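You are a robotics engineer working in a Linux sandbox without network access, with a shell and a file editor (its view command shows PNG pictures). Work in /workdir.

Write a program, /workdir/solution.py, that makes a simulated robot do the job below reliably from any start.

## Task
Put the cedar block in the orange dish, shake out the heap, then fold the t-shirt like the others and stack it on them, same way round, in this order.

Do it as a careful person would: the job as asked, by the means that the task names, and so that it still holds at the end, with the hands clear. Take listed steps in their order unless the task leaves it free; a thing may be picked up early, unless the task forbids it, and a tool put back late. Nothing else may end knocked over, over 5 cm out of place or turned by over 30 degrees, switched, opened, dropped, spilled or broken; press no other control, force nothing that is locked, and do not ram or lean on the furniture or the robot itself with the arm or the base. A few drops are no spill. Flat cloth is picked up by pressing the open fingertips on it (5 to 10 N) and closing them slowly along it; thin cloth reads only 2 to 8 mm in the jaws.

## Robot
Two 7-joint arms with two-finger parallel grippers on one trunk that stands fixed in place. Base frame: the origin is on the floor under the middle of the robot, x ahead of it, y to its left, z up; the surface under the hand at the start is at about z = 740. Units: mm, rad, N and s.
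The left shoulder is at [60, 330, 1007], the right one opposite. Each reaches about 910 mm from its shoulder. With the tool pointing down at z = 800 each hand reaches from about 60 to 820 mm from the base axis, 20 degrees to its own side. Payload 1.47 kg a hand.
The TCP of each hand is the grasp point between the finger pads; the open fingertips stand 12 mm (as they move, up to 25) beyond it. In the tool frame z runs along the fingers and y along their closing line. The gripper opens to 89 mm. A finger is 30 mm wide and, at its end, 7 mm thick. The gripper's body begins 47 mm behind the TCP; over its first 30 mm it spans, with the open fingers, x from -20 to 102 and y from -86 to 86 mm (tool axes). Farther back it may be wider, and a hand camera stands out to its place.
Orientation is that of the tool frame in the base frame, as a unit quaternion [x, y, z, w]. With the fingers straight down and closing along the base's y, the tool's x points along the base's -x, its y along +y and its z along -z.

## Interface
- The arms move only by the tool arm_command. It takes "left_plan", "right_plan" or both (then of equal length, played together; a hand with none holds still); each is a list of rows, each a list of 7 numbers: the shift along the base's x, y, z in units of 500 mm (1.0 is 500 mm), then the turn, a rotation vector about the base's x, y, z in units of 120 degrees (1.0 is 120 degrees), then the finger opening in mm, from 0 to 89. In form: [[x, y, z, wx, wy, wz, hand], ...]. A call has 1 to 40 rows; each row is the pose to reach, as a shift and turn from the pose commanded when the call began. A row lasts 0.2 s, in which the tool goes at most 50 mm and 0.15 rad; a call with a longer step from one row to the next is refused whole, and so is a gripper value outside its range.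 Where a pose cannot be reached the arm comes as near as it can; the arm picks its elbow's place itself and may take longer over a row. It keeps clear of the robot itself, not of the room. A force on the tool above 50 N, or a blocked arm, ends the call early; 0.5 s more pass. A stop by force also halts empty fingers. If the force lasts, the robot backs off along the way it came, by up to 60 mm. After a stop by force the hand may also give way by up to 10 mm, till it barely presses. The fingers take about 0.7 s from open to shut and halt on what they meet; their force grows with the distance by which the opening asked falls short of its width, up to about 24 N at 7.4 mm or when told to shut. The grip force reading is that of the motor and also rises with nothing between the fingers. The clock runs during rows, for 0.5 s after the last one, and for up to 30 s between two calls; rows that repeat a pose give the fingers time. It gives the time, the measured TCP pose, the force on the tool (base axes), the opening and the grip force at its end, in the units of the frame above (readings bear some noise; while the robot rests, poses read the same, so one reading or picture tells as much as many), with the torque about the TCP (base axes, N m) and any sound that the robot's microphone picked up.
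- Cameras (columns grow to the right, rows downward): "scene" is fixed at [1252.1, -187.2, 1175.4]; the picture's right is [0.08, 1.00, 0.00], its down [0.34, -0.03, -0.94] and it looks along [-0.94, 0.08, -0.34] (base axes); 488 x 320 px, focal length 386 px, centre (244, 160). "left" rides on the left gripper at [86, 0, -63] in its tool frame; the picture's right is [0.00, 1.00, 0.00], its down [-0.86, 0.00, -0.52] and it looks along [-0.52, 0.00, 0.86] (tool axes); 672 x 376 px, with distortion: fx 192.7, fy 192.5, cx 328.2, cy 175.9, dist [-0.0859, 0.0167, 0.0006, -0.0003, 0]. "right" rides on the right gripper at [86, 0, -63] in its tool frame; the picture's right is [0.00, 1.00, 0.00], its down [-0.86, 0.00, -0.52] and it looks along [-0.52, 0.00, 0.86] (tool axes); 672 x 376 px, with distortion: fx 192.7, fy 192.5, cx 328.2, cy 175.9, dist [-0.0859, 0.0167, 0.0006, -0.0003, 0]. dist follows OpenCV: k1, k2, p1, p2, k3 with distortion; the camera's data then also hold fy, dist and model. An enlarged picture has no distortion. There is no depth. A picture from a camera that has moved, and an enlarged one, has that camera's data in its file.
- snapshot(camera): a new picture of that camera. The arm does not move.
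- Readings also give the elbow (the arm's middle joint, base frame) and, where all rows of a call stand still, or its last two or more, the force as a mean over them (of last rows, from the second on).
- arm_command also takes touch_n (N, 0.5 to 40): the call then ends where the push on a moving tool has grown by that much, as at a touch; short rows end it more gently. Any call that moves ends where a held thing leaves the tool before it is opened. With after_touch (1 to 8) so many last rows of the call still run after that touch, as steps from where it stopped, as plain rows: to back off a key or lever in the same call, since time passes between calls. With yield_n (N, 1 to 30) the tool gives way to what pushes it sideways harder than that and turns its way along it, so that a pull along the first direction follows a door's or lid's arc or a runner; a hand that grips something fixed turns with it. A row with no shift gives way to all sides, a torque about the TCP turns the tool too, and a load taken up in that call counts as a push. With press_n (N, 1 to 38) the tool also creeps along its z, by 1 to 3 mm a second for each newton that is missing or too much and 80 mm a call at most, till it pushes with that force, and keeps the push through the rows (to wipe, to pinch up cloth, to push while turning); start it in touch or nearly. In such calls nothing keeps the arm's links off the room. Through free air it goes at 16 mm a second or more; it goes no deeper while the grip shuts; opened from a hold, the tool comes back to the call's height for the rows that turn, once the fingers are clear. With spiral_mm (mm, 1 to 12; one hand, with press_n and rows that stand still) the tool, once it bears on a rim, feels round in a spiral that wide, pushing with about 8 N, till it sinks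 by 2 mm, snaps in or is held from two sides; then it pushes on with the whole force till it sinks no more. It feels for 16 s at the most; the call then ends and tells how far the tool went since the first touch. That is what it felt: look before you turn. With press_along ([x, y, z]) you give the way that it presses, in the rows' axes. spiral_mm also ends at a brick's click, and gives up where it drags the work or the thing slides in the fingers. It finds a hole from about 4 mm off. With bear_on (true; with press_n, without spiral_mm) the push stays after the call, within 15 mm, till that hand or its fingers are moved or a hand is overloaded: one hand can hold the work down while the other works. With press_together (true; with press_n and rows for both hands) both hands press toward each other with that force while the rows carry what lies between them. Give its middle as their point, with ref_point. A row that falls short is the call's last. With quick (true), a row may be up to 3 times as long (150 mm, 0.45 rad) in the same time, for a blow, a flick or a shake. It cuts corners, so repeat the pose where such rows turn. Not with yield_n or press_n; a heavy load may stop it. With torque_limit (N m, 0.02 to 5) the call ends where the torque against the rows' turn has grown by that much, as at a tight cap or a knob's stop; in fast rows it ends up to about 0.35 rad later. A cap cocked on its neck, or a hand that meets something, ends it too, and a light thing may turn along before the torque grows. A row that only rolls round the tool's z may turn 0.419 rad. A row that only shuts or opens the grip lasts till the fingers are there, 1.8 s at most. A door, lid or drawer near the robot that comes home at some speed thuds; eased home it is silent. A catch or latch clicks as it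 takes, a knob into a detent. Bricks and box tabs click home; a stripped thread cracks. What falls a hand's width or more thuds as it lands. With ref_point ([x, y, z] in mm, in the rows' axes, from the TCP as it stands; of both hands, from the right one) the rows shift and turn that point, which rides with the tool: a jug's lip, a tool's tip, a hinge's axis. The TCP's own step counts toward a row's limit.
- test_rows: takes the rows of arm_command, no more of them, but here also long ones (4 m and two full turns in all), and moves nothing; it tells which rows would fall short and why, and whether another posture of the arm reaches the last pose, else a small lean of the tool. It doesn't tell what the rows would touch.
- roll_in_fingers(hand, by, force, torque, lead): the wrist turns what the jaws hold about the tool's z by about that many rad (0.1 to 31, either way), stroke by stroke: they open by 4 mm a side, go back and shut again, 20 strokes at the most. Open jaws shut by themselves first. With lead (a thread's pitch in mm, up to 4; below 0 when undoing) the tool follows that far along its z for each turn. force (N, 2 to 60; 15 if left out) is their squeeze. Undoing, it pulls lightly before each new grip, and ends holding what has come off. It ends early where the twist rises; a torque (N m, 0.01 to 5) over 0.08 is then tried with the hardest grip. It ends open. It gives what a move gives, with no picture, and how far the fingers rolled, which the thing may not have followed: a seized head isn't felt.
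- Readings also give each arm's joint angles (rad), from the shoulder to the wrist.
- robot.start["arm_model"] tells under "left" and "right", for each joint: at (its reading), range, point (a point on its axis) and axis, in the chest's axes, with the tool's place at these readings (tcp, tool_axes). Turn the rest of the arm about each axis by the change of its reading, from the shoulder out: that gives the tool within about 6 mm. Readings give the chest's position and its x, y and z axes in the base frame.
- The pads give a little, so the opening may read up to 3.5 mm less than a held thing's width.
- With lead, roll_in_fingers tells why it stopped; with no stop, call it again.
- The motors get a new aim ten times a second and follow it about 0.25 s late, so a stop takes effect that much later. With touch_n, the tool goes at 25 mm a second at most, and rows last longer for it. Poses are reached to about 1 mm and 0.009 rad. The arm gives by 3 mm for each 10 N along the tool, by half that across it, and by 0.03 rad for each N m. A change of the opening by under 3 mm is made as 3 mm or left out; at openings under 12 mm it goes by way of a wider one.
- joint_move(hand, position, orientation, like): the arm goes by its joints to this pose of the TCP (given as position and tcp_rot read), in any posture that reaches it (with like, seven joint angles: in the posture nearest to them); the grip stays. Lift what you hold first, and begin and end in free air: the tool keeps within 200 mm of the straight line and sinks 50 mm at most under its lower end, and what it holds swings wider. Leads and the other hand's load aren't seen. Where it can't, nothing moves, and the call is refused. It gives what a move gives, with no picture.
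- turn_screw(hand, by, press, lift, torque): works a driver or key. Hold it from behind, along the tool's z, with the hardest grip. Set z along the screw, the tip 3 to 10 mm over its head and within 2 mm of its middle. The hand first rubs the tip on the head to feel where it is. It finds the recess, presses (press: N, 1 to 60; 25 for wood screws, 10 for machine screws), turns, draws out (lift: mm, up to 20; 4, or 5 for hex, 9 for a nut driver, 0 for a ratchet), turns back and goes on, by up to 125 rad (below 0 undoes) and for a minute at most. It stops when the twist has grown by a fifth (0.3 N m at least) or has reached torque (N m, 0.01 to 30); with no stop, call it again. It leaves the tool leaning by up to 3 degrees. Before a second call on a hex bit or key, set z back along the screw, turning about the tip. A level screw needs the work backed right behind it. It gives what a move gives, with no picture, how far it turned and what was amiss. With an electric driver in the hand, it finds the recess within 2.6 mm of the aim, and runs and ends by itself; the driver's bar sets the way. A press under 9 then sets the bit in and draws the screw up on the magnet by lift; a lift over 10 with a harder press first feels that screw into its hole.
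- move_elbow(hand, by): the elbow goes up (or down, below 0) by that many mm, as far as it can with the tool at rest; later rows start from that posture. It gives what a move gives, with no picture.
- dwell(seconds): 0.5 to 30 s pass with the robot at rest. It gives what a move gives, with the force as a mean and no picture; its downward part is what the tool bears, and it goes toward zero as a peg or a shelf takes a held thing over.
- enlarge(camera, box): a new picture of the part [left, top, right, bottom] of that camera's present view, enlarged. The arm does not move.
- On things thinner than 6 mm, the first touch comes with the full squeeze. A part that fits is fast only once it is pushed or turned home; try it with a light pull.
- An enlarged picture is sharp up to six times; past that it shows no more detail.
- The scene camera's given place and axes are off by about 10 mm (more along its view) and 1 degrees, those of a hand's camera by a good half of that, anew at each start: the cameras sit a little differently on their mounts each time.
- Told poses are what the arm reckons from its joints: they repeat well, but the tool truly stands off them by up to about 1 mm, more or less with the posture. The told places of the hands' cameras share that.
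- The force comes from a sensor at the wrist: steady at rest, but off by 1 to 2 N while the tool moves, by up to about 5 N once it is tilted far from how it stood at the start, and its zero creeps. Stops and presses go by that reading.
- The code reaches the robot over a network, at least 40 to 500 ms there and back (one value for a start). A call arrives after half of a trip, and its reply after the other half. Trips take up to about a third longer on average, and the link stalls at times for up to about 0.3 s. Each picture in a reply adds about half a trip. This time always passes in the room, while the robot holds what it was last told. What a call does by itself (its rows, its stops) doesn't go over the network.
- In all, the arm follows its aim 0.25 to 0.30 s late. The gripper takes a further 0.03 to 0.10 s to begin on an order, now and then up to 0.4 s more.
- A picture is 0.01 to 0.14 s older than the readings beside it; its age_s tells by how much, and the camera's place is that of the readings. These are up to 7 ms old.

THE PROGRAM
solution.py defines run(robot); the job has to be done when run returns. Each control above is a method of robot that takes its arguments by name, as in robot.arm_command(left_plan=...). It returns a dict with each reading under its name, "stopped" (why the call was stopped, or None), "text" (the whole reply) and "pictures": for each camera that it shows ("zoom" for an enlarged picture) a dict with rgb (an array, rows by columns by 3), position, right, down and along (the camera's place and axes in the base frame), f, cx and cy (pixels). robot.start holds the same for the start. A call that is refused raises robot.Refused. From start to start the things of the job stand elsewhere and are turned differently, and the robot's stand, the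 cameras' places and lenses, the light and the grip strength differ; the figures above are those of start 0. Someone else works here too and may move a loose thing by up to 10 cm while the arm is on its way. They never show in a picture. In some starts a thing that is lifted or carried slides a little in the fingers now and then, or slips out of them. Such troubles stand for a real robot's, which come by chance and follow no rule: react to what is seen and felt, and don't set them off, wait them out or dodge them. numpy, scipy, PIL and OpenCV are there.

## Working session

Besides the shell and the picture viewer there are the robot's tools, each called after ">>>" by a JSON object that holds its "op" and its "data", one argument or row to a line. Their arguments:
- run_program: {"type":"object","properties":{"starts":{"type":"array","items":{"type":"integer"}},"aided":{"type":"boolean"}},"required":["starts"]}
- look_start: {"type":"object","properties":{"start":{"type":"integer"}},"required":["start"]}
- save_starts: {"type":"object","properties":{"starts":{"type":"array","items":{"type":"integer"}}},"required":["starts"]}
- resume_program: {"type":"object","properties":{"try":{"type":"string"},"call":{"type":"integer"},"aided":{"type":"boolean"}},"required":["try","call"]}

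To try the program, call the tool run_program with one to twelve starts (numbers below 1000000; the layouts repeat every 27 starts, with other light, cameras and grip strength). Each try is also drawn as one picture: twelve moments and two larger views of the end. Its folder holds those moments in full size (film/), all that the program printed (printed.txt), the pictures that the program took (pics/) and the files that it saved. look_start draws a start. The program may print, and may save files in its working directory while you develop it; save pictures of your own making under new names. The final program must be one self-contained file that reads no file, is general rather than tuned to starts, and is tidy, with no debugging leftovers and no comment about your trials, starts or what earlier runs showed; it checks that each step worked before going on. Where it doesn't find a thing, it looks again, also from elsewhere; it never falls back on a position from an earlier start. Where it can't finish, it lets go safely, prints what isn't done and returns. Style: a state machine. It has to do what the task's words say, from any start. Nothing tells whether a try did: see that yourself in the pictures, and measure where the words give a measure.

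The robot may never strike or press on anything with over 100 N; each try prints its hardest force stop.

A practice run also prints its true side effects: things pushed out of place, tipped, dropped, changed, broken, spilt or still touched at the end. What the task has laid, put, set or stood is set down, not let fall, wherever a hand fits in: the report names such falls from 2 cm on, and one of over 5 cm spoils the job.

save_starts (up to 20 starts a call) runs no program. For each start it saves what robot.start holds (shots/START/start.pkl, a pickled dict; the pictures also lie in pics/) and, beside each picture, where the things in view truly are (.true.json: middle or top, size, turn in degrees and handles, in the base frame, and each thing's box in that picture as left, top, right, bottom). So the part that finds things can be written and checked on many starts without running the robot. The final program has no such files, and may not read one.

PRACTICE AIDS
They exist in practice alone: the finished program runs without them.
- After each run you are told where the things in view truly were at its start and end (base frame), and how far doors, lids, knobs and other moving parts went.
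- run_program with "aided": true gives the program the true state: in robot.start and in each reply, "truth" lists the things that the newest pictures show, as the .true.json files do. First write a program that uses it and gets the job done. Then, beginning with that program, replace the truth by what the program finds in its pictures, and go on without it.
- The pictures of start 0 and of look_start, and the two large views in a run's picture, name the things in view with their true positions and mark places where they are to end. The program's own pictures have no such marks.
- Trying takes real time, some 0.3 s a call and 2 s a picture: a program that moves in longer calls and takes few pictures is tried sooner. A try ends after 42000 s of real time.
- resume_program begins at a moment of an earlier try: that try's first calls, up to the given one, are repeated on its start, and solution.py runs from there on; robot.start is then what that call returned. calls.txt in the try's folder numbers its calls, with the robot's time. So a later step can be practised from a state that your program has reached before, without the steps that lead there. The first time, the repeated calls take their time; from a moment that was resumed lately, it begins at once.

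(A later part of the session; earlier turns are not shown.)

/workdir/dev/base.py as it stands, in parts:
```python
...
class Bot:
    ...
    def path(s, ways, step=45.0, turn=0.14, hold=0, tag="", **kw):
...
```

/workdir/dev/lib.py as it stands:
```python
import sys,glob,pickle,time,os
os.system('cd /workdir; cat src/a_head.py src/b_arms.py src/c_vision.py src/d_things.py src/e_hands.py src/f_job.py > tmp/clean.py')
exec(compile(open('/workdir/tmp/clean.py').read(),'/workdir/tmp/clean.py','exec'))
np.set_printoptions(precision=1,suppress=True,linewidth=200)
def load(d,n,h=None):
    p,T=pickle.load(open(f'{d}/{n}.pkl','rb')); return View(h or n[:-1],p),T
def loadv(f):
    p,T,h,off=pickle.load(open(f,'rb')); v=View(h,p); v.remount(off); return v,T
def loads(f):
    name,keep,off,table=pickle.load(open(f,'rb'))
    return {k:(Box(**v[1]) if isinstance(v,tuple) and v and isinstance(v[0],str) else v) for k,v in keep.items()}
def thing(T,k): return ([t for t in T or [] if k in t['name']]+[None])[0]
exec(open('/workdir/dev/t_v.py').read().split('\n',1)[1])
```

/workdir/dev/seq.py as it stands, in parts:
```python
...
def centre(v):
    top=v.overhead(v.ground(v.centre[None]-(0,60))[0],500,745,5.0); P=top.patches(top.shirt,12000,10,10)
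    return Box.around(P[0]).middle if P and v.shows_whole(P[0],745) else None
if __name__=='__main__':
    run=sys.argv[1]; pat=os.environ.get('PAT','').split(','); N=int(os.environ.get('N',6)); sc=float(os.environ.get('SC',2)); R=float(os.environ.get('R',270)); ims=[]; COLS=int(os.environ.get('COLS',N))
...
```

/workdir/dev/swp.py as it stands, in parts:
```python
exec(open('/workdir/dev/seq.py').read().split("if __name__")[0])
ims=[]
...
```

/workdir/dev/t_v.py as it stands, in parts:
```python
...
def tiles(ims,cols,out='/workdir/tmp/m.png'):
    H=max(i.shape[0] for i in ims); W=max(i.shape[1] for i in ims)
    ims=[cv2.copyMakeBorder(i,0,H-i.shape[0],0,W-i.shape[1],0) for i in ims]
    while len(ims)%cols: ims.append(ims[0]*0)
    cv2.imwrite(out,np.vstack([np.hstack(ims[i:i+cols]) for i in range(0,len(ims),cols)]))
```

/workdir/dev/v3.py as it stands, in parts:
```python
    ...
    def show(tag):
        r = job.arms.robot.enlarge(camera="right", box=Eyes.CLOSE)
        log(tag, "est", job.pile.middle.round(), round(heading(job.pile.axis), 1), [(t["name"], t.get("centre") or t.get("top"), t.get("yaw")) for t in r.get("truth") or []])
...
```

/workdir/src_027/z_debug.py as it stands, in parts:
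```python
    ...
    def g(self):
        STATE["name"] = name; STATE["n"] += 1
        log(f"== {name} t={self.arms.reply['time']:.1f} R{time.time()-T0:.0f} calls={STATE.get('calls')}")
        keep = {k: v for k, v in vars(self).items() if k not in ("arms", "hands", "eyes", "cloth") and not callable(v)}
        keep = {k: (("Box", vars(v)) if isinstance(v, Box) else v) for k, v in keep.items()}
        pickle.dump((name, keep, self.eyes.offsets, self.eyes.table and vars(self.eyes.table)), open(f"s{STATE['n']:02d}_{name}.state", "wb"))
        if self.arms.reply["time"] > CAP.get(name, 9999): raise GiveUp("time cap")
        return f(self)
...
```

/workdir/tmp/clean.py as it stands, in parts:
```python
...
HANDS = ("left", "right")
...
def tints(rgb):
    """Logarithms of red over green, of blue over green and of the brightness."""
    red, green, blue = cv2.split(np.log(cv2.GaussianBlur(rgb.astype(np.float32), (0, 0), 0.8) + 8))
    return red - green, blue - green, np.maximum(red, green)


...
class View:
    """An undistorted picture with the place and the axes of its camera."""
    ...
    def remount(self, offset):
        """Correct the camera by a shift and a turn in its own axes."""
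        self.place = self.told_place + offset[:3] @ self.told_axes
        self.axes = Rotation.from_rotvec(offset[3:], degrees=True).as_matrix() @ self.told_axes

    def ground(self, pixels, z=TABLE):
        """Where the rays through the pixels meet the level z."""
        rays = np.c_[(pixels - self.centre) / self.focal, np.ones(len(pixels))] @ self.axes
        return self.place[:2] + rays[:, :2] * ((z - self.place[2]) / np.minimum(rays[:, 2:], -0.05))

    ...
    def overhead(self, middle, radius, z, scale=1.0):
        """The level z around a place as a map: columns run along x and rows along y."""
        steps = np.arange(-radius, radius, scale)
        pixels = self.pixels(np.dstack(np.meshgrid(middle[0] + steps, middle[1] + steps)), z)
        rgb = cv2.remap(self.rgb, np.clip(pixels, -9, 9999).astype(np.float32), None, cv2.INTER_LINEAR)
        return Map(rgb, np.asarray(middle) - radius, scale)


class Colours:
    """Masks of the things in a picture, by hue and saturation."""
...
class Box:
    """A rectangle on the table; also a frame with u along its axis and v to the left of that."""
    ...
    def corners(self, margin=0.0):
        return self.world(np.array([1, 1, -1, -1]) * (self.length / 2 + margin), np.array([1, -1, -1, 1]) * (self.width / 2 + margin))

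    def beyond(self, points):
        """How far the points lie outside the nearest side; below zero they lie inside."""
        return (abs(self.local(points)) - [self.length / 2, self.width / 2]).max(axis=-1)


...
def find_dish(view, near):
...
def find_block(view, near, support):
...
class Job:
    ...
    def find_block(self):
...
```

View /workdir/tmp/m.png

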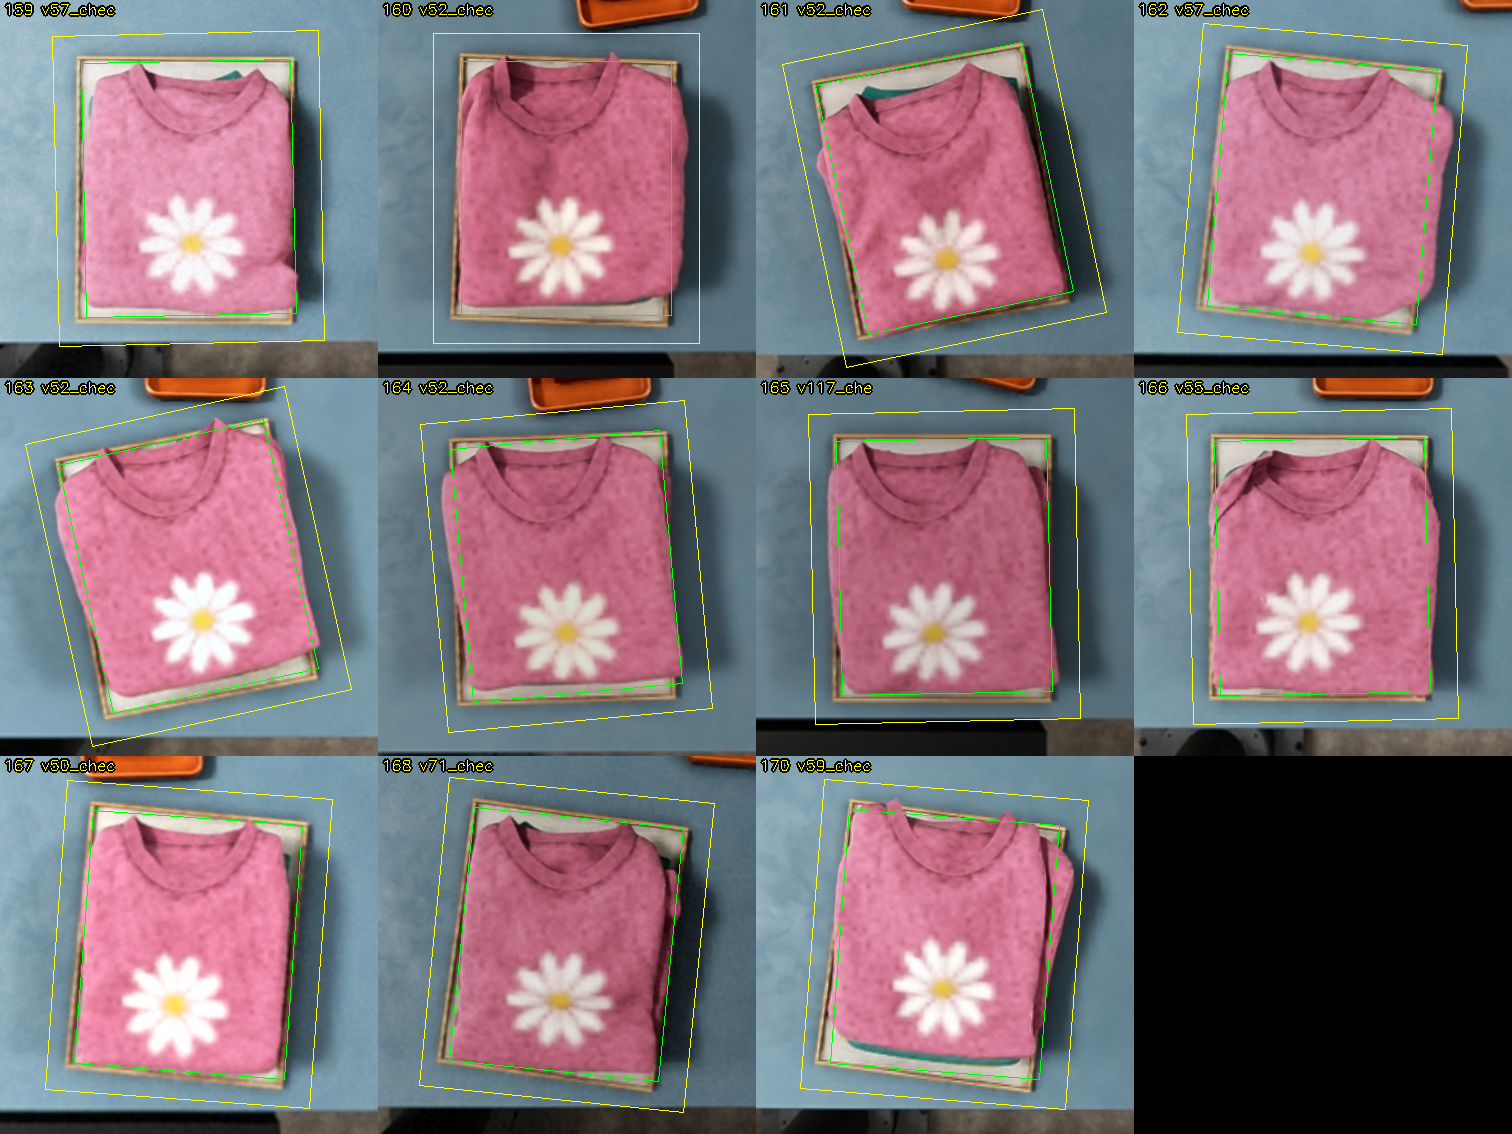

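```bash
cd /workdir && grep -n "" runs/027_start169/log.txt | sed -n 20,135p | cut -c1-250 | sed 's/ J\[[^]]*\]//g; s/ R[0-9]* / /'
```

```text
20:  t=37.8 r[363,-340,1014,-180,14,0,89] w88.9 F[0,0,0] 
21:  view v15_find_block right 
22:== move_block t=37.8 calls=29
23:  t=39.8 r[420,-331,900,-183,0,0,60] w59.8 F[-1,0,0] 
24:  t=40.9 r[420,-332,819,-183,0,0,60] w59.8 F[0,0,1] 
25:  t=43.4 r[420,-332,783,-183,0,0,60] w59.8 F[0,0,0] stopped in row 9 (right hand): the force on the tool changed by as much as 
26:  t=45.3 r[419,-331,790,-183,0,0,20] w38.1 F[0,0,0] 
27:  t=49.0 r[626,-328,768,-266,0,0,20] w38.1 F[-1,-1,4] 
28:  t=50.7 r[626,-329,760,-266,1,0,20] w38.1 F[-1,0,0] stopped in row 5 (right hand): the force on the tool changed by as much as 
29:  t=53.0 r[624,-328,799,-266,0,0,49] w48.6 F[0,0,0] 
30:== find_block t=53.0 calls=36
31:  t=56.2 r[563,-329,1015,-180,14,0,89] w88.9 F[0,0,0] 
32:  view v18_find_block right 
33:  t=58.1 r[562,-328,1013,-180,14,0,89] w88.9 F[0,0,0] 
34:  view v19_find_block right 
35:== move_block t=58.1 calls=40
36:  t=60.7 r[627,-301,900,-265,0,0,61] w61.6 F[0,0,0] 
37:  t=62.0 r[628,-301,776,-265,0,0,61] w61.6 F[0,0,0] 
38:  t=64.0 r[627,-300,751,-265,0,0,61] w61.6 F[0,0,1] stopped in row 7 (right hand): the force on the tool changed by as much as 
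39:== find_block t=64.0 calls=43
40:  t=66.5 r[562,-327,1014,-180,14,0,89] w88.9 F[0,-1,0] 
41:  view v22_find_block right 
42:  t=68.3 r[565,-301,1014,-180,14,0,89] w88.9 F[0,0,0] 
43:  view v23_find_block right 
44:  t=70.4 r[356,-333,1054,-180,14,0,89] w88.9 F[0,0,0] 
45:  view v24_find_block right 
46:== take_heap t=70.4 calls=49
47:  t=72.7 r[320,-540,1130,-200,0,0,89] w88.9 F[0,0,0] 
48:  t=75.6 l[551,233,1114,180,14,0,89] w88.9 F[0,0,0] 
49:  view v26_take_heap left 
50:  view v27_take_heap left 
51:  t=78.4 l[578,254,1174,180,14,0,89] w88.9 F[0,0,0] 
52:  view v28_take_heap left 
53:  t=82.5 l[730,265,900,233,0,0,40] w39.5 F[0,0,0] r[623,217,899,-136,16,15,40] w39.5 F[0,0,0] 
54:  t=84.7 l[730,266,782,233,0,0,40] w39.5 F[0,0,0] r[621,221,791,-136,14,14,40] w39.5 F[0,0,-1] 
55:  t=86.0 l[731,265,746,233,0,0,40] w39.5 F[0,0,5] r[622,219,749,-136,14,14,40] w39.5 F[0,-1,4] 
56:  t=93.7 l[731,265,745,233,0,0,0] w5.2 F[-2,1,7] r[622,221,749,-136,15,14,0] w6.6 F[-1,0,7] 
57:== shake_out t=93.7 calls=59
58:  t=97.2 l[555,265,1075,270,0,0,0] w3.1 F[0,0,0] r[554,-97,1072,-90,0,0,0] w0.0 F[0,0,0] stopped in row 13 (right hand): the held thing left the tool; the commanded
59:  t=99.3 l[554,265,1075,270,0,0,0] w3.1 F[0,0,0] 
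60:== lay_trailing t=99.3 calls=61
61:  t=101.6 r[554,-97,1071,-90,0,0,89] w88.9 F[0,0,0] 
62:  t=104.9 r[322,-540,1130,-200,0,0,89] w88.9 F[0,0,0] 
63:  t=108.4 l[421,-124,1240,180,12,-16,0] w3.1 F[0,0,-2] 
64:  t=111.3 l[421,-125,1239,180,12,-16,0] w3.1 F[-1,-1,-2] 
65:  t=116.4 l[420,374,753,180,0,0,0] w3.1 F[0,0,0] 
66:  t=118.3 l[419,403,798,180,0,0,22] w22.0 F[0,0,0] 
67:== judge_shirt t=118.3 calls=67
68:  t=121.2 l[359,120,1194,180,14,0,89] w88.9 F[0,0,-1] 
69:  view v32_judge_shirt left 
70:  view v33_judge_shirt left 
71:  t=123.5 l[382,32,1254,180,14,0,89] w88.9 F[0,0,0] 
72:  view v34_judge_shirt left 
73:  view v35_judge_shirt left 
74:  t=126.0 l[379,3,1234,230,12,8,89] w88.9 F[0,0,0] 
75:  view v36_judge_shirt left 
76:== take_heap t=126.0 calls=75
77:  t=129.1 l[370,40,1114,180,14,0,89] w88.9 F[0,0,0] 
78:  view v38_take_heap left 
79:  view v39_take_heap left 
80:  t=131.2 l[384,32,1174,180,14,0,89] w88.9 F[0,0,0] 
81:  view v40_take_heap left 
82:  view v41_take_heap left 
83:  t=133.7 l[404,-18,1153,230,9,11,89] w88.9 F[0,0,0] 
84:  view v42_take_heap left 
85:  t=136.9 l[462,128,898,66,-1,-3,40] w39.9 F[14,18,-2] r[404,-10,896,-177,1,2,40] w39.2 F[-14,-19,2] 
86:  t=138.2 l[459,124,781,64,-1,-1,40] w39.9 F[21,32,-5] r[397,-19,778,-177,0,0,40] w39.5 F[-20,-32,5] 
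87:== take_heap t=138.2 calls=85
88:  t=140.9 r[331,-523,1137,-201,-3,-2,89] w88.5 F[0,0,0] 
89:  t=143.2 r[319,-541,1131,-200,0,0,89] w88.5 F[0,0,0] 
90:  t=146.1 l[372,41,1114,180,14,0,89] w88.5 F[0,0,-1] 
91:  view v44_take_heap left 
92:  view v45_take_heap left 
93:  t=148.1 l[383,31,1174,180,14,0,89] w88.5 F[0,0,0] 
94:  view v46_take_heap left 
95:  view v47_take_heap left 
96:  t=150.4 l[404,-18,1154,230,9,11,89] w88.5 F[0,0,0] 
97:  view v48_take_heap left 
98:  t=151.8 l[405,-19,1153,230,9,11,89] w88.5 F[0,0,0] 
99:  t=153.8 l[405,-20,1153,230,9,11,89] w88.5 F[0,0,0] r[319,-541,1130,-200,0,0,89] w88.5 F[-1,0,0] 
100:  t=156.4 l[487,94,900,235,0,0,40] w40.2 F[0,0,0] r[406,-7,900,-177,0,0,40] w39.9 F[0,0,0] 
101:  t=157.9 l[486,93,782,235,0,0,40] w40.2 F[0,0,0] r[407,-9,782,-177,0,0,40] w39.9 F[0,0,0] 
102:  t=159.3 l[488,93,745,235,0,0,40] w40.2 F[0,0,5] r[407,-6,743,-177,0,0,40] w39.9 F[-1,0,2] 
103:  t=167.0 l[489,92,745,235,0,0,0] w8.0 F[-1,0,7] r[407,-5,743,-177,0,0,0] w2.8 F[0,1,7] 
104:== shake_out t=167.0 calls=101
105:  t=169.1 l[510,152,935,247,0,0,0] w0.0 F[0,0,0] r[457,-38,935,-147,0,0,0] w2.8 F[0,0,0] stopped in row 7 (left hand): the held thing left the tool; the commanded p
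106:  t=171.0 r[457,-38,935,-147,0,0,0] w2.8 F[0,0,0] 
107:== lay_trailing t=171.0 calls=103
108:  t=172.7 l[509,152,935,247,0,0,89] w88.9 F[0,0,0] 
109:  t=175.0 l[320,540,1130,200,0,0,89] w88.9 F[0,0,0] 
110:  t=178.4 r[420,290,1239,-180,20,35,0] w2.4 F[-1,0,-1] 
111:  t=180.5 r[420,289,1241,-180,20,35,0] w2.4 F[0,0,0] 
112:  t=184.4 r[420,-135,751,-180,0,0,0] w2.4 F[-1,0,0] 
113:  t=186.5 r[420,-163,798,-180,0,0,22] w21.7 F[0,0,0] 
114:== judge_shirt t=186.5 calls=109
115:  t=188.8 r[320,-540,1130,-200,0,0,89] w88.9 F[0,0,0] 
116:  t=191.7 l[358,121,1194,180,14,0,89] w88.9 F[0,0,-1] 
117:  view v52_judge_shirt left 
118:== take_heap t=191.7 calls=112
119:  t=195.0 l[320,539,1130,200,0,0,89] w88.9 F[0,0,0] 
120:  t=197.3 r[389,-57,1114,-180,14,0,89] w88.9 F[0,0,0] 
121:  view v54_take_heap right 
122:  t=199.8 l[437,279,900,139,0,0,40] w39.9 F[0,0,-1] r[395,-141,900,-231,0,0,40] w39.5 F[-1,0,0] 
123:  t=201.2 l[437,280,782,139,0,0,40] w39.9 F[0,0,0] r[394,-142,782,-231,0,0,40] w39.5 F[-1,0,0] 
124:  t=202.5 l[438,278,744,139,0,0,40] w39.9 F[-1,0,2] r[395,-141,743,-231,0,0,40] w39.5 F[-1,0,3] 
125:  t=210.2 l[439,277,744,139,1,0,0] w3.1 F[0,-1,5] r[397,-139,743,-231,0,1,0] w6.6 F[1,1,7] 
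126:== shake_out t=210.2 calls=119
127:  t=213.9 l[554,296,1078,90,0,0,0] w3.1 F[0,-1,0] r[553,-126,1077,-270,0,0,0] w3.5 F[-1,1,0] 
128:  t=215.6 l[553,309,1078,90,0,0,0] w3.1 F[0,-3,0] r[552,-139,1077,-270,-1,0,0] w3.5 F[-1,3,-1] stopped in row 5 (left hand): the force on the tool changed by as much as w
129:  t=216.5 l[585,303,1076,90,0,0,0] w3.1 F[0,-2,0] r[585,-136,1076,-270,0,0,0] w3.5 F[-1,1,0] 
130:  t=218.4 l[585,305,1075,90,0,0,0] w3.1 F[0,-1,0] r[585,-133,1075,-270,0,0,0] w3.5 F[-1,2,0] 
131:  t=223.2 l[256,292,760,90,0,0,0] w3.1 F[0,0,0] r[256,-124,761,-270,0,0,0] w3.5 F[0,0,0] 
132:  t=225.8 l[228,293,805,90,0,0,22] w22.0 F[0,0,0] r[227,-123,807,-270,0,0,22] w21.7 F[0,0,0] 
133:== judge_shirt t=225.8 calls=125
134:  t=227.2 r[321,-124,950,-270,0,0,22] w21.7 F[0,0,0] 
135:  t=228.6 l[228,292,805,90,0,0,22] w22.0 F[0,0,0] r[321,-125,950,-270,0,0,22] w21.7 F[0,0,0] 
```

View /workdir/runs/027_start169/film.png

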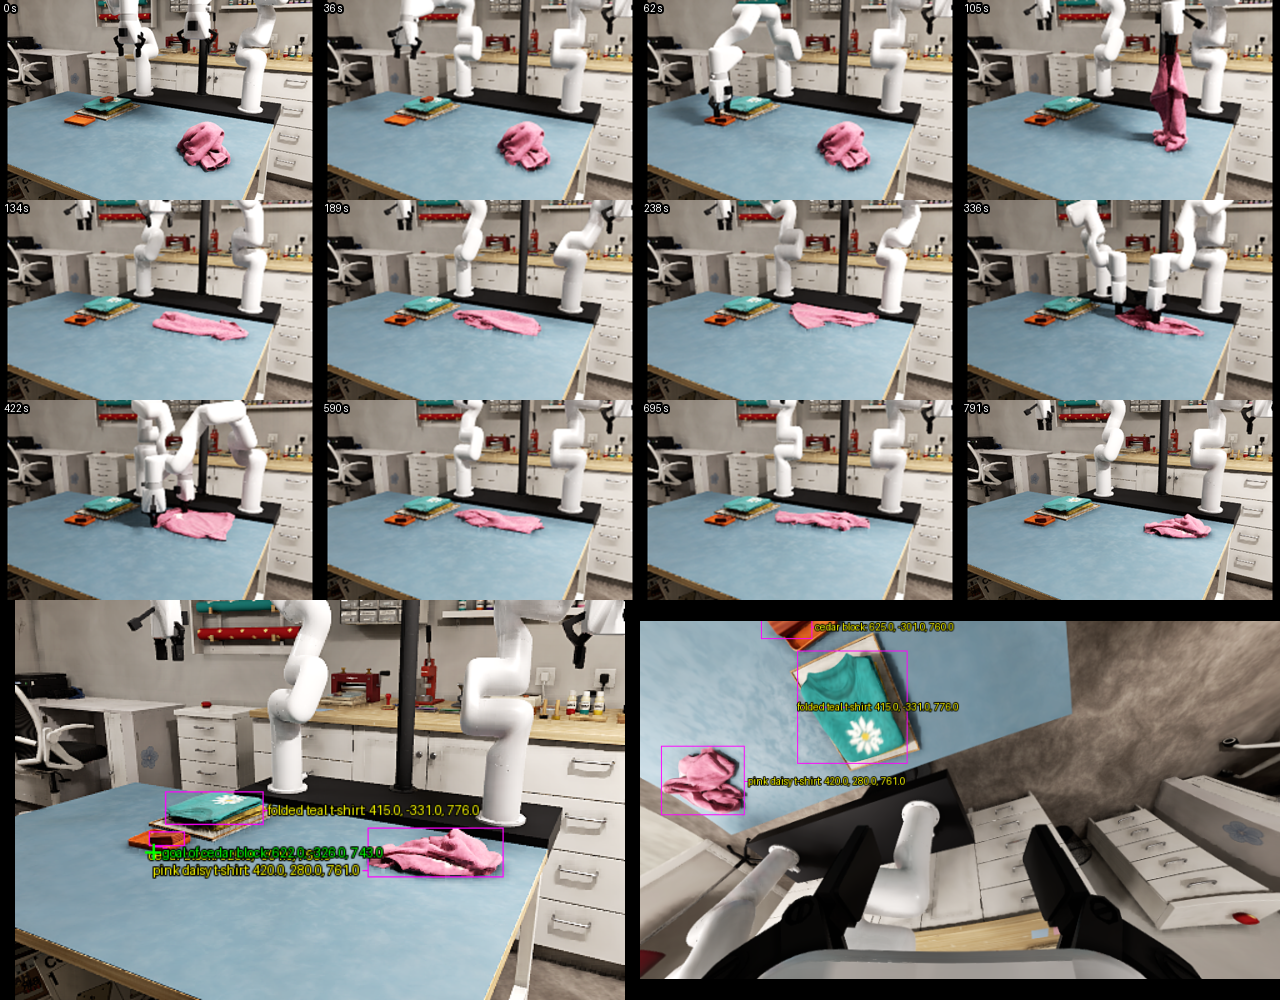

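```bash
cd /workdir && cat > dev/msk.py <<'EOF'
# msk.py run start views: picture and the shirt mask
exec(open('/workdir/dev/seq.py').read().split("if __name__")[0])
ims=[]
for k in sys.argv[3:]:
    f=glob.glob(f'runs/{sys.argv[1]}_start{sys.argv[2]}/v{k}_*.pkl')[0]; v,T=loadv(f); raw=pickle.load(open(f,'rb'))[0]['rgb']
    c=Colours(v.rgb); im=v.rgb.copy(); im[c.shirt]=(255,255,0)
    for a in (raw,v.rgb,im):
        a=cv2.resize(np.ascontiguousarray(a[:,:,::-1]),(600,338)); cv2.putText(a,f'v{k} {v.hand}',(3,14),0,0.5,(0,255,0),1); ims.append(a)
tiles(ims,3)
EOF
python3 dev/msk.py 027 169 26 32 38 42 54
```

```text
(no output)
```

View /workdir/tmp/m.png

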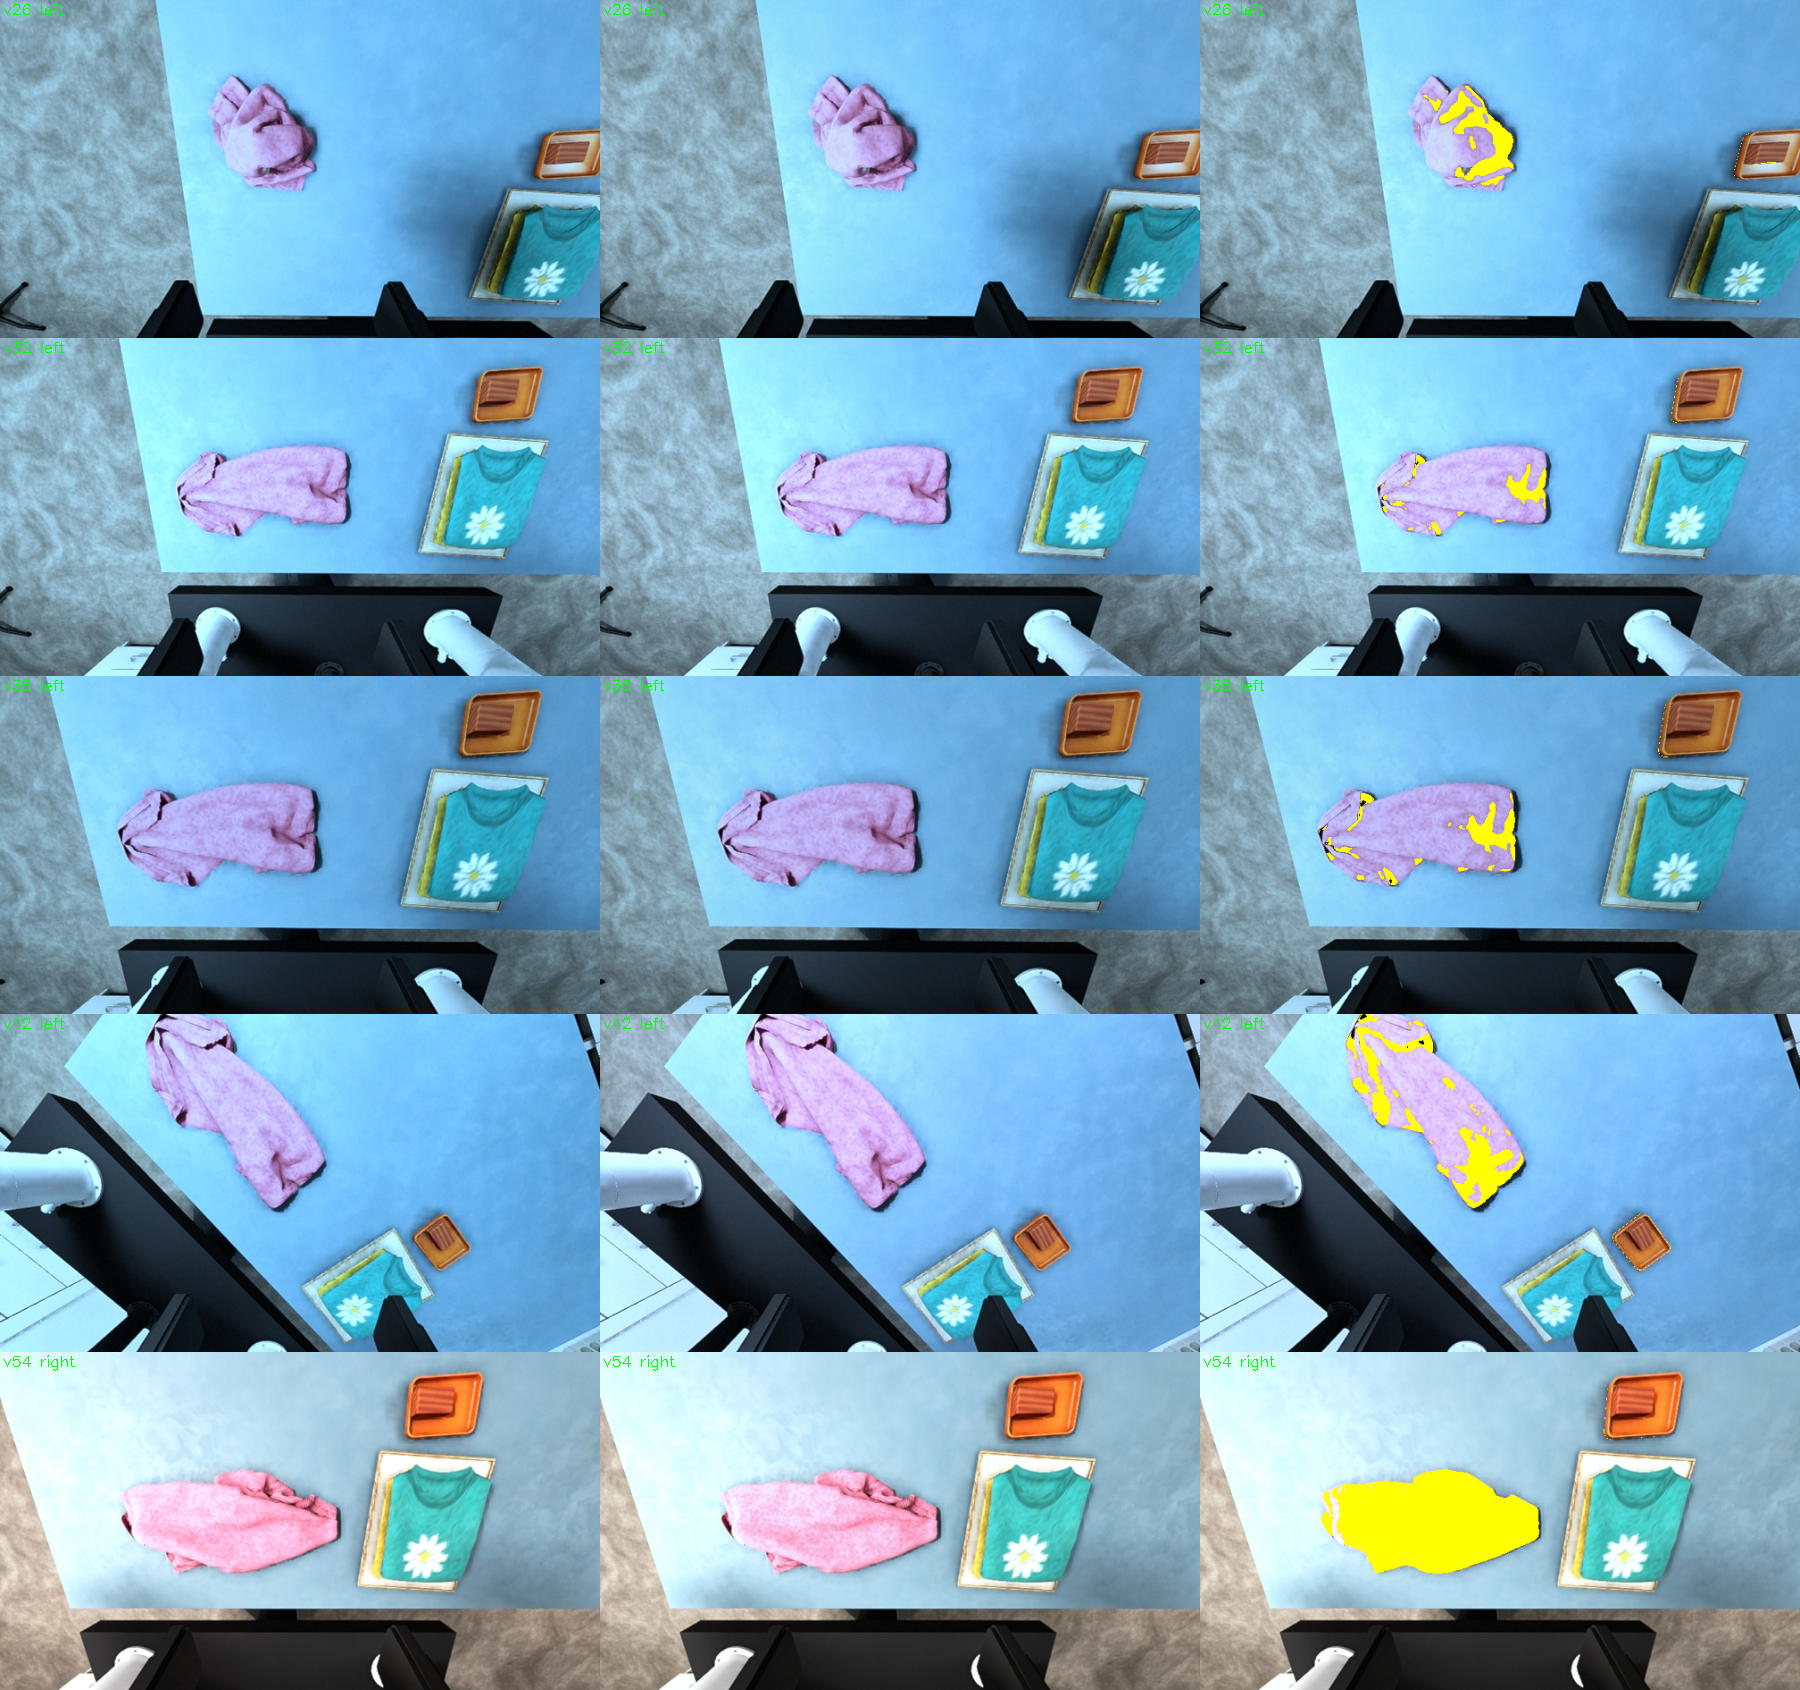

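```bash
cd /workdir && ls shots | tr '\n' ' '; ls shots/$(ls shots | head -1) shots/$(ls shots | head -1)/pics; ls runs | wc -l; df -h . | tail -1
```

```text
0 1 10 11 12 13 14 15 16 17 18 19 2 20 21 22 23 24 25 26 3 4 5 6 7 8 9 shots/0:
pics
start.pkl

shots/0/pics:
000_left.json
000_left.png
000_left.true.json
000_right.json
000_right.png
000_right.true.json
000_scene.json
000_scene.png
000_scene.true.json
150
/dev/vda        252G  5.7G   76G   7% /
```

>>> {"op": "save_starts", "data": {
  "starts": [5000,5001,5002,5003,5004,5005,5006,5007,5008,5009,5010,5011,5012,5013,5014,5015,5016,5017,5018,5019]
}}

```text
shots/5000: start.pkl, pics/000_scene.true.json, pics/000_right.true.json, pics/000_left.true.json
shots/5001: start.pkl, pics/000_scene.true.json, pics/000_right.true.json, pics/000_left.true.json
shots/5002: start.pkl, pics/000_scene.true.json, pics/000_right.true.json, pics/000_left.true.json
shots/5003: start.pkl, pics/000_scene.true.json, pics/000_right.true.json, pics/000_left.true.json
shots/5004: start.pkl, pics/000_scene.true.json, pics/000_right.true.json, pics/000_left.true.json
shots/5005: start.pkl, pics/000_scene.true.json, pics/000_right.true.json, pics/000_left.true.json
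shots/5006: start.pkl, pics/000_scene.true.json, pics/000_right.true.json, pics/000_left.true.json
shots/5007: start.pkl, pics/000_scene.true.json, pics/000_right.true.json, pics/000_left.true.json
shots/5008: start.pkl, pics/000_scene.true.json, pics/000_right.true.json, pics/000_left.true.json
shots/5009: start.pkl, pics/000_scene.true.json, pics/000_right.true.json, pics/000_left.true.json
shots/5010: start.pkl, pics/000_scene.true.json, pics/000_right.true.json, pics/000_left.true.json
shots/5011: start.pkl, pics/000_scene.true.json, pics/000_right.true.json, pics/000_left.true.json
shots/5012: start.pkl, pics/000_scene.true.json, pics/000_right.true.json, pics/000_left.true.json
shots/5013: start.pkl, pics/000_scene.true.json, pics/000_right.true.json, pics/000_left.true.json
shots/5014: start.pkl, pics/000_scene.true.json, pics/000_right.true.json, pics/000_left.true.json
shots/5015: start.pkl, pics/000_scene.true.json, pics/000_right.true.json, pics/000_left.true.json
shots/5016: start.pkl, pics/000_scene.true.json, pics/000_right.true.json, pics/000_left.true.json
shots/5017: start.pkl, pics/000_scene.true.json, pics/000_right.true.json, pics/000_left.true.json
shots/5018: start.pkl, pics/000_scene.true.json, pics/000_right.true.json, pics/000_left.true.json
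shots/5019: start.pkl, pics/000_scene.true.json, pics/000_right.true.json, pics/000_left.true.json
```

```bash
cd /workdir && cat > dev/cast.py <<'EOF'
exec(open('/workdir/dev/lib.py').read())
import json
from PIL import Image
rows=[]; seen=set()
for d in sorted(glob.glob('shots/*'))+sorted(glob.glob('runs/*_start*')):
    s=int(d.split('/')[1].split('start')[-1])
    if s in seen or not os.path.exists(d+'/pics/000_left.png'): continue
    seen.add(s)
    for h in HANDS:
        j=json.load(open(f'{d}/pics/000_{h}.json')); rgb=np.array(Image.open(f'{d}/pics/000_{h}.png').convert('RGB'))
        v=View.__new__(View); v.rgb=rgb; v.focal=j['f']; v.centre=np.array([j['cx'],j['cy']]); v.told_place=np.array(j['position']); v.told_axes=np.array([j['right'],j['down'],j['along']]); v.remount(np.zeros(6))
        px=np.dstack(np.meshgrid(np.arange(0,672,2),np.arange(0,210,2))).reshape(-1,2); g=v.ground(px)
        ok=(g[:,0]>330)&(g[:,0]<850)&(g[:,1]>-500)&(g[:,1]<200); px=px[ok]
        if len(px)<200: print('few',s,h); continue
        w,c,l=(t[px[:,1],px[:,0]] for t in tints(rgb)); tb=(c-w)>np.percentile(c-w,30)
        rows.append((s,h=='left',np.median(w[tb]),np.median(c[tb]),np.median(rgb[px[:,1],px[:,0],1]),np.percentile(rgb[px[:,1],px[:,0],2],90)))
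R=np.array(rows,float); np.save('tmp/cast.npy',R); np.set_printoptions(precision=2)
print(len(R)); 
for k,n in ((2,'warm'),(3,'cold'),(4,'green'),(5,'blue90')):
    print(n,np.percentile(R[:,k],[0,1,5,25,50,75,95,99,100])); o=np.argsort(R[:,k]); print(R[o[:4]]); print(R[o[-4:]])
EOF
python3 dev/cast.py
```

```text
262
warm [-0.52 -0.3  -0.29 -0.25 -0.22 -0.19 -0.14 -0.11 -0.05]
[[ 169.      1.     -0.52    0.27  154.    252.  ]
 [  94.      0.     -0.32    0.13  149.    216.  ]
 [5011.      0.     -0.3     0.14  131.    210.  ]
 [5005.      0.     -0.3     0.11  174.    234.  ]]
[[ 49.     0.    -0.11  -0.   134.   143.  ]
 [152.     0.    -0.1    0.   157.   186.  ]
 [110.     0.    -0.07  -0.03 152.   185.  ]
 [164.     0.    -0.05   0.04 141.   176.  ]]
cold [-0.03 -0.01  0.    0.05  0.08  0.1   0.14  0.15  0.27]
[[110.     0.    -0.07  -0.03 152.   185.  ]
 [ 95.     1.    -0.13  -0.03 120.   137.  ]
 [140.     1.    -0.14  -0.02 125.   154.  ]
 [  2.     0.    -0.14  -0.01 128.   172.  ]]
[[  8.     1.    -0.29   0.15 166.   236.  ]
 [ 53.     0.    -0.27   0.16 125.   195.  ]
 [  4.     0.    -0.27   0.17 177.   237.  ]
 [169.     1.    -0.52   0.27 154.   252.  ]]
green [112.   114.   124.   136.   150.5  164.   182.9  193.69 205.  ]
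[[5009.      1.     -0.29    0.12  112.    160.  ]
 [  65.      1.     -0.2     0.07  112.    145.  ]
 [ 140.      0.     -0.26    0.03  114.    173.  ]
 [ 168.      0.     -0.18    0.06  114.    165.  ]]
[[134.     1.    -0.21   0.05 193.5  220.  ]
 [ 24.     0.    -0.14   0.04 194.   242.  ]
 [ 36.     1.    -0.19   0.08 197.   225.  ]
 [116.     0.    -0.21   0.1  205.   240.  ]]
blue90 [137.   145.   161.1  180.   197.   213.75 235.   250.78 253.  ]
[[ 95.     1.    -0.13  -0.03 120.   137.  ]
 [ 49.     0.    -0.11  -0.   134.   143.  ]
 [119.     1.    -0.16   0.03 116.   145.  ]
 [ 65.     1.    -0.2    0.07 112.   145.  ]]
[[ 12.     1.    -0.21   0.07 192.   250.  ]
 [  1.     0.    -0.24   0.13 170.   252.  ]
 [169.     1.    -0.52   0.27 154.   252.  ]
 [169.     0.    -0.2    0.08 177.   253.  ]]
```

```bash
cd /workdir && cat > dev/cast2.py <<'EOF'
exec(open('/workdir/dev/lib.py').read())
np.set_printoptions(precision=2)
num=lambda f:int(os.path.basename(f)[1:].split('_')[0])
for d in sorted(glob.glob('runs/027_start*'))+['runs/024_start110','runs/024_start116','runs/026_start152']:
    S=sorted(glob.glob(d+'/s*.state'),key=num); table=Box(**pickle.load(open(S[-1],'rb'))[3]); res={h:[] for h in HANDS}
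    for f in sorted(glob.glob(d+'/v*.pkl'),key=num)[:30]:
        v,T=loadv(f); rgb=pickle.load(open(f,'rb'))[0]['rgb']
        px=np.dstack(np.meshgrid(np.arange(0,rgb.shape[1],4),np.arange(0,rgb.shape[0]*4//5,4))).reshape(-1,2); px=px[table.beyond(v.ground(px))<-10]
        w,c,l=(t[px[:,1],px[:,0]] for t in tints(rgb)); tb=(c-w)>np.percentile(c-w,40)
        res[v.hand].append((np.median(w[tb]),np.median(c[tb]),np.median(rgb[px[:,1],px[:,0],1][tb])))
    print(d[5:],table.corners().min(0).round(),table.corners().max(0).round(),*[f"{h[0]} {np.min(r,0)} {np.max(r,0)}" for h,r in res.items() if r])
EOF
python3 dev/cast2.py; cat > dev/blk.py <<'EOF'
exec(open('/workdir/dev/lib.py').read())
num=lambda f:int(os.path.basename(f)[1:].split('_')[0])
out=[]
for d in sorted(glob.glob('runs/02[4-9]_start*')):
    S=sorted(glob.glob(d+'/s*_take_heap.state'),key=num)
    if S: k=loads(S[0]); out.append(f"{d[-3:]}:{k['dish'].beyond(k['block'].corners()).max():.0f}({len(glob.glob(d+'/s*_move_block.state'))})")
print(*out)
EOF
python3 dev/blk.py; python3 - <<'EOF'
exec(open('/workdir/dev/lib.py').read())
ims=[]
for s,n in ((169,19),(169,23),(167,19),(168,23)):
    v,T=loadv(glob.glob(f'/workdir/runs/027_start{s}/v{n}_*.pkl')[0]); near=v.ground(v.centre[None]-(0,60))[0]
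    dish=find_dish(v,near); b=find_block(v,dish.middle,743)
    ims.append(show(v.overhead(dish.middle,90,755,0.45),lines=[(dish.corners(),(0,255,0)),(b.corners(),(255,255,0))],txt=f'{s} v{n} {dish.beyond(b.corners()).max():.0f}'))
tiles(ims,4)
EOF
```

```text
027_start159 [  274. -1183.] [1078.  121.] r [ -0.25   0.05 119.  ] [ -0.24   0.06 165.  ]
027_start160 [ 174. -880.] [978. 422.] l [ -0.21   0.08 119.  ] [ -0.2    0.09 133.  ] r [ -0.23   0.12 101.  ] [ -0.22   0.12 124.  ]
027_start161 [ 325. -728.] [1123.  570.] l [ -0.23   0.05 126.  ] [ -0.22   0.05 156.  ] r [ -0.25   0.05 107.  ] [ -0.24   0.05 122.  ]
027_start162 [ 171. -983.] [975. 319.] l [ -0.23   0.08 150.  ] [ -0.22   0.09 162.  ] r [ -0.24   0.09 135.  ] [ -0.23   0.1  162.  ]
027_start163 [ 225. -830.] [1026.  470.] l [ -0.19   0.03 142.  ] [ -0.18   0.03 170.  ] r [ -0.2    0.02 150.  ] [ -0.19   0.02 173.  ]
027_start164 [ 274. -832.] [1077.  472.] l [ -0.26   0.15 137.  ] [ -0.25   0.16 158.  ] r [ -0.05   0.04 123.  ] [ -0.04   0.05 146.  ]
027_start165 [ 173. -882.] [975. 420.] l [ -0.23   0.08 128.  ] [ -0.22   0.09 153.  ] r [ -0.23   0.08 101.  ] [ -0.21   0.08 130.  ]
027_start166 [ 324. -831.] [1125.  470.] l [ -0.26   0.09 148.  ] [ -0.25   0.1  172.  ] r [ -0.23   0.1  125.  ] [ -0.22   0.1  152.  ]
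027_start167 [ 172. -832.] [974. 471.] l [ -0.22   0.07 134.  ] [ -0.21   0.08 147.  ] r [ -0.23   0.09 157.  ] [ -0.23   0.09 177.  ]
027_start168 [ 225. -932.] [1024.  370.] l [ -0.24   0.07 118.  ] [ -0.23   0.08 146.  ] r [-0.19  0.07 93.  ] [ -0.18   0.08 121.  ]
027_start169 [-764. -835.] [1688. 1262.] l [ -0.51   0.19 161.  ] [ -0.43   0.26 198.  ] r [ -0.22   0.09 168.  ] [ -0.2   0.1 199. ]
027_start170 [  273. -1085.] [1076.  218.] l [ -0.26   0.08 162.  ] [ -0.26   0.09 169.  ] r [ -0.22   0.07 115.  ] [ -0.21   0.08 152.  ]
024_start110 [ 275. -828.] [1076.  471.] l [ -0.2    0.06 145.  ] [ -0.19   0.07 166.  ] r [ -0.07  -0.02 135.  ] [ -0.06  -0.01 153.  ]
024_start116 [  275. -1079.] [1071.  218.] l [ -0.27   0.15 161.  ] [ -0.26   0.16 184.  ] r [ -0.24   0.14 150.  ] [ -0.23   0.15 183.  ]
026_start152 [ 275. -884.] [1079.  421.] l [ -0.17   0.04 136.  ] [ -0.16   0.05 162.  ] r [ -0.13   0.01 119.  ] [ -0.11   0.02 167.  ]
110:-23(1) 112:-26(1) 114:-24(1) 116:-24(1) 118:-21(1) 119:-25(1) 120:-24(1) 124:-23(1) 128:-23(1) 129:-25(1) 131:-24(1) 134:-24(1) 135:-24(1) 136:-22(1) 137:-25(1) 138:-25(1) 139:-24(1) 140:-22(1) 141:-23(1) 142:-22(1) 143:-21(1) 144:-23(1) 145:-25(1) 146:-24(1) 147:-23(1) 148:-25(1) 149:-23(1) 150:-20(1) 151:-24(1) 152:-25(1) 153:-22(1) 154:-24(1) 155:-25(1) 156:-25(1) 157:-25(1) 158:-21(1) 159:-25(1) 160:-23(1) 161:-26(1) 162:-22(2) 163:-25(1) 164:-24(1) 165:-26(1) 166:-25(1) 167:-23(1) 168:-22(2) 169:-1(2) 170:-26(2)
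```

View /workdir/tmp/m.png

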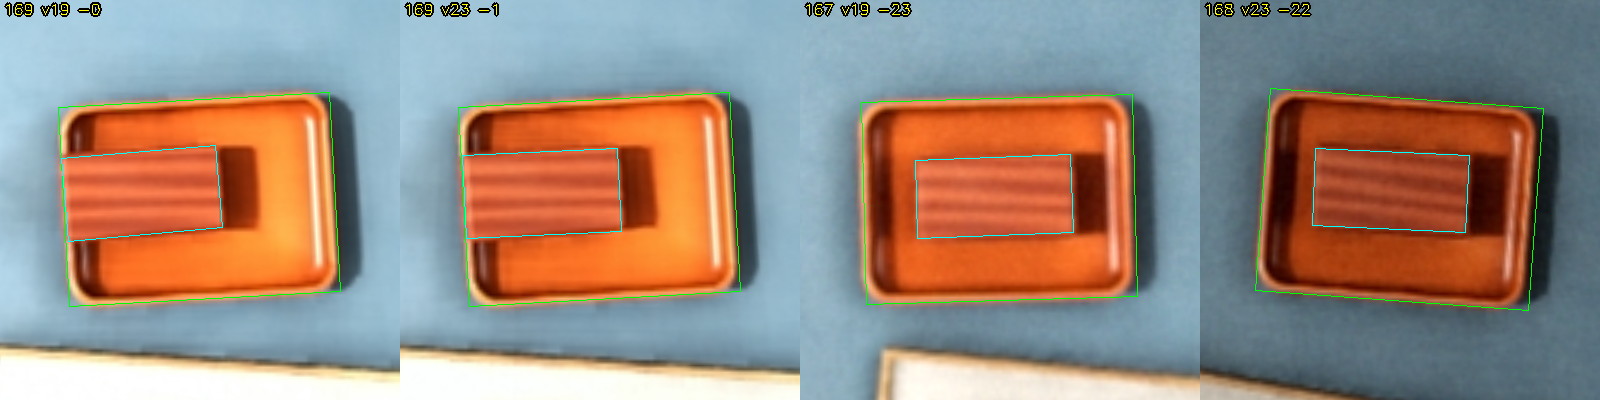

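>>> {"op": "save_starts", "data": {
  "starts": [5020,5021,5022,5023,5024,5025,5026,5027,5028,5029,5030,5031,5032,5033,5034,5035,5036,5037,5038,5039]
}}

```text
shots/5020: start.pkl, pics/000_scene.true.json, pics/000_right.true.json, pics/000_left.true.json
shots/5021: start.pkl, pics/000_scene.true.json, pics/000_right.true.json, pics/000_left.true.json
shots/5022: start.pkl, pics/000_scene.true.json, pics/000_right.true.json, pics/000_left.true.json
shots/5023: start.pkl, pics/000_scene.true.json, pics/000_right.true.json, pics/000_left.true.json
shots/5024: start.pkl, pics/000_scene.true.json, pics/000_right.true.json, pics/000_left.true.json
shots/5025: start.pkl, pics/000_scene.true.json, pics/000_right.true.json, pics/000_left.true.json
shots/5026: start.pkl, pics/000_scene.true.json, pics/000_right.true.json, pics/000_left.true.json
shots/5027: start.pkl, pics/000_scene.true.json, pics/000_right.true.json, pics/000_left.true.json
shots/5028: start.pkl, pics/000_scene.true.json, pics/000_right.true.json, pics/000_left.true.json
shots/5029: start.pkl, pics/000_scene.true.json, pics/000_right.true.json, pics/000_left.true.json
shots/5030: start.pkl, pics/000_scene.true.json, pics/000_right.true.json, pics/000_left.true.json
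shots/5031: start.pkl, pics/000_scene.true.json, pics/000_right.true.json, pics/000_left.true.json
shots/5032: start.pkl, pics/000_scene.true.json, pics/000_right.true.json, pics/000_left.true.json
shots/5033: start.pkl, pics/000_scene.true.json, pics/000_right.true.json, pics/000_left.true.json
shots/5034: start.pkl, pics/000_scene.true.json, pics/000_right.true.json, pics/000_left.true.json
shots/5035: start.pkl, pics/000_scene.true.json, pics/000_right.true.json, pics/000_left.true.json
shots/5036: start.pkl, pics/000_scene.true.json, pics/000_right.true.json, pics/000_left.true.json
shots/5037: start.pkl, pics/000_scene.true.json, pics/000_right.true.json, pics/000_left.true.json
shots/5038: start.pkl, pics/000_scene.true.json, pics/000_right.true.json, pics/000_left.true.json
shots/5039: start.pkl, pics/000_scene.true.json, pics/000_right.true.json, pics/000_left.true.json
```

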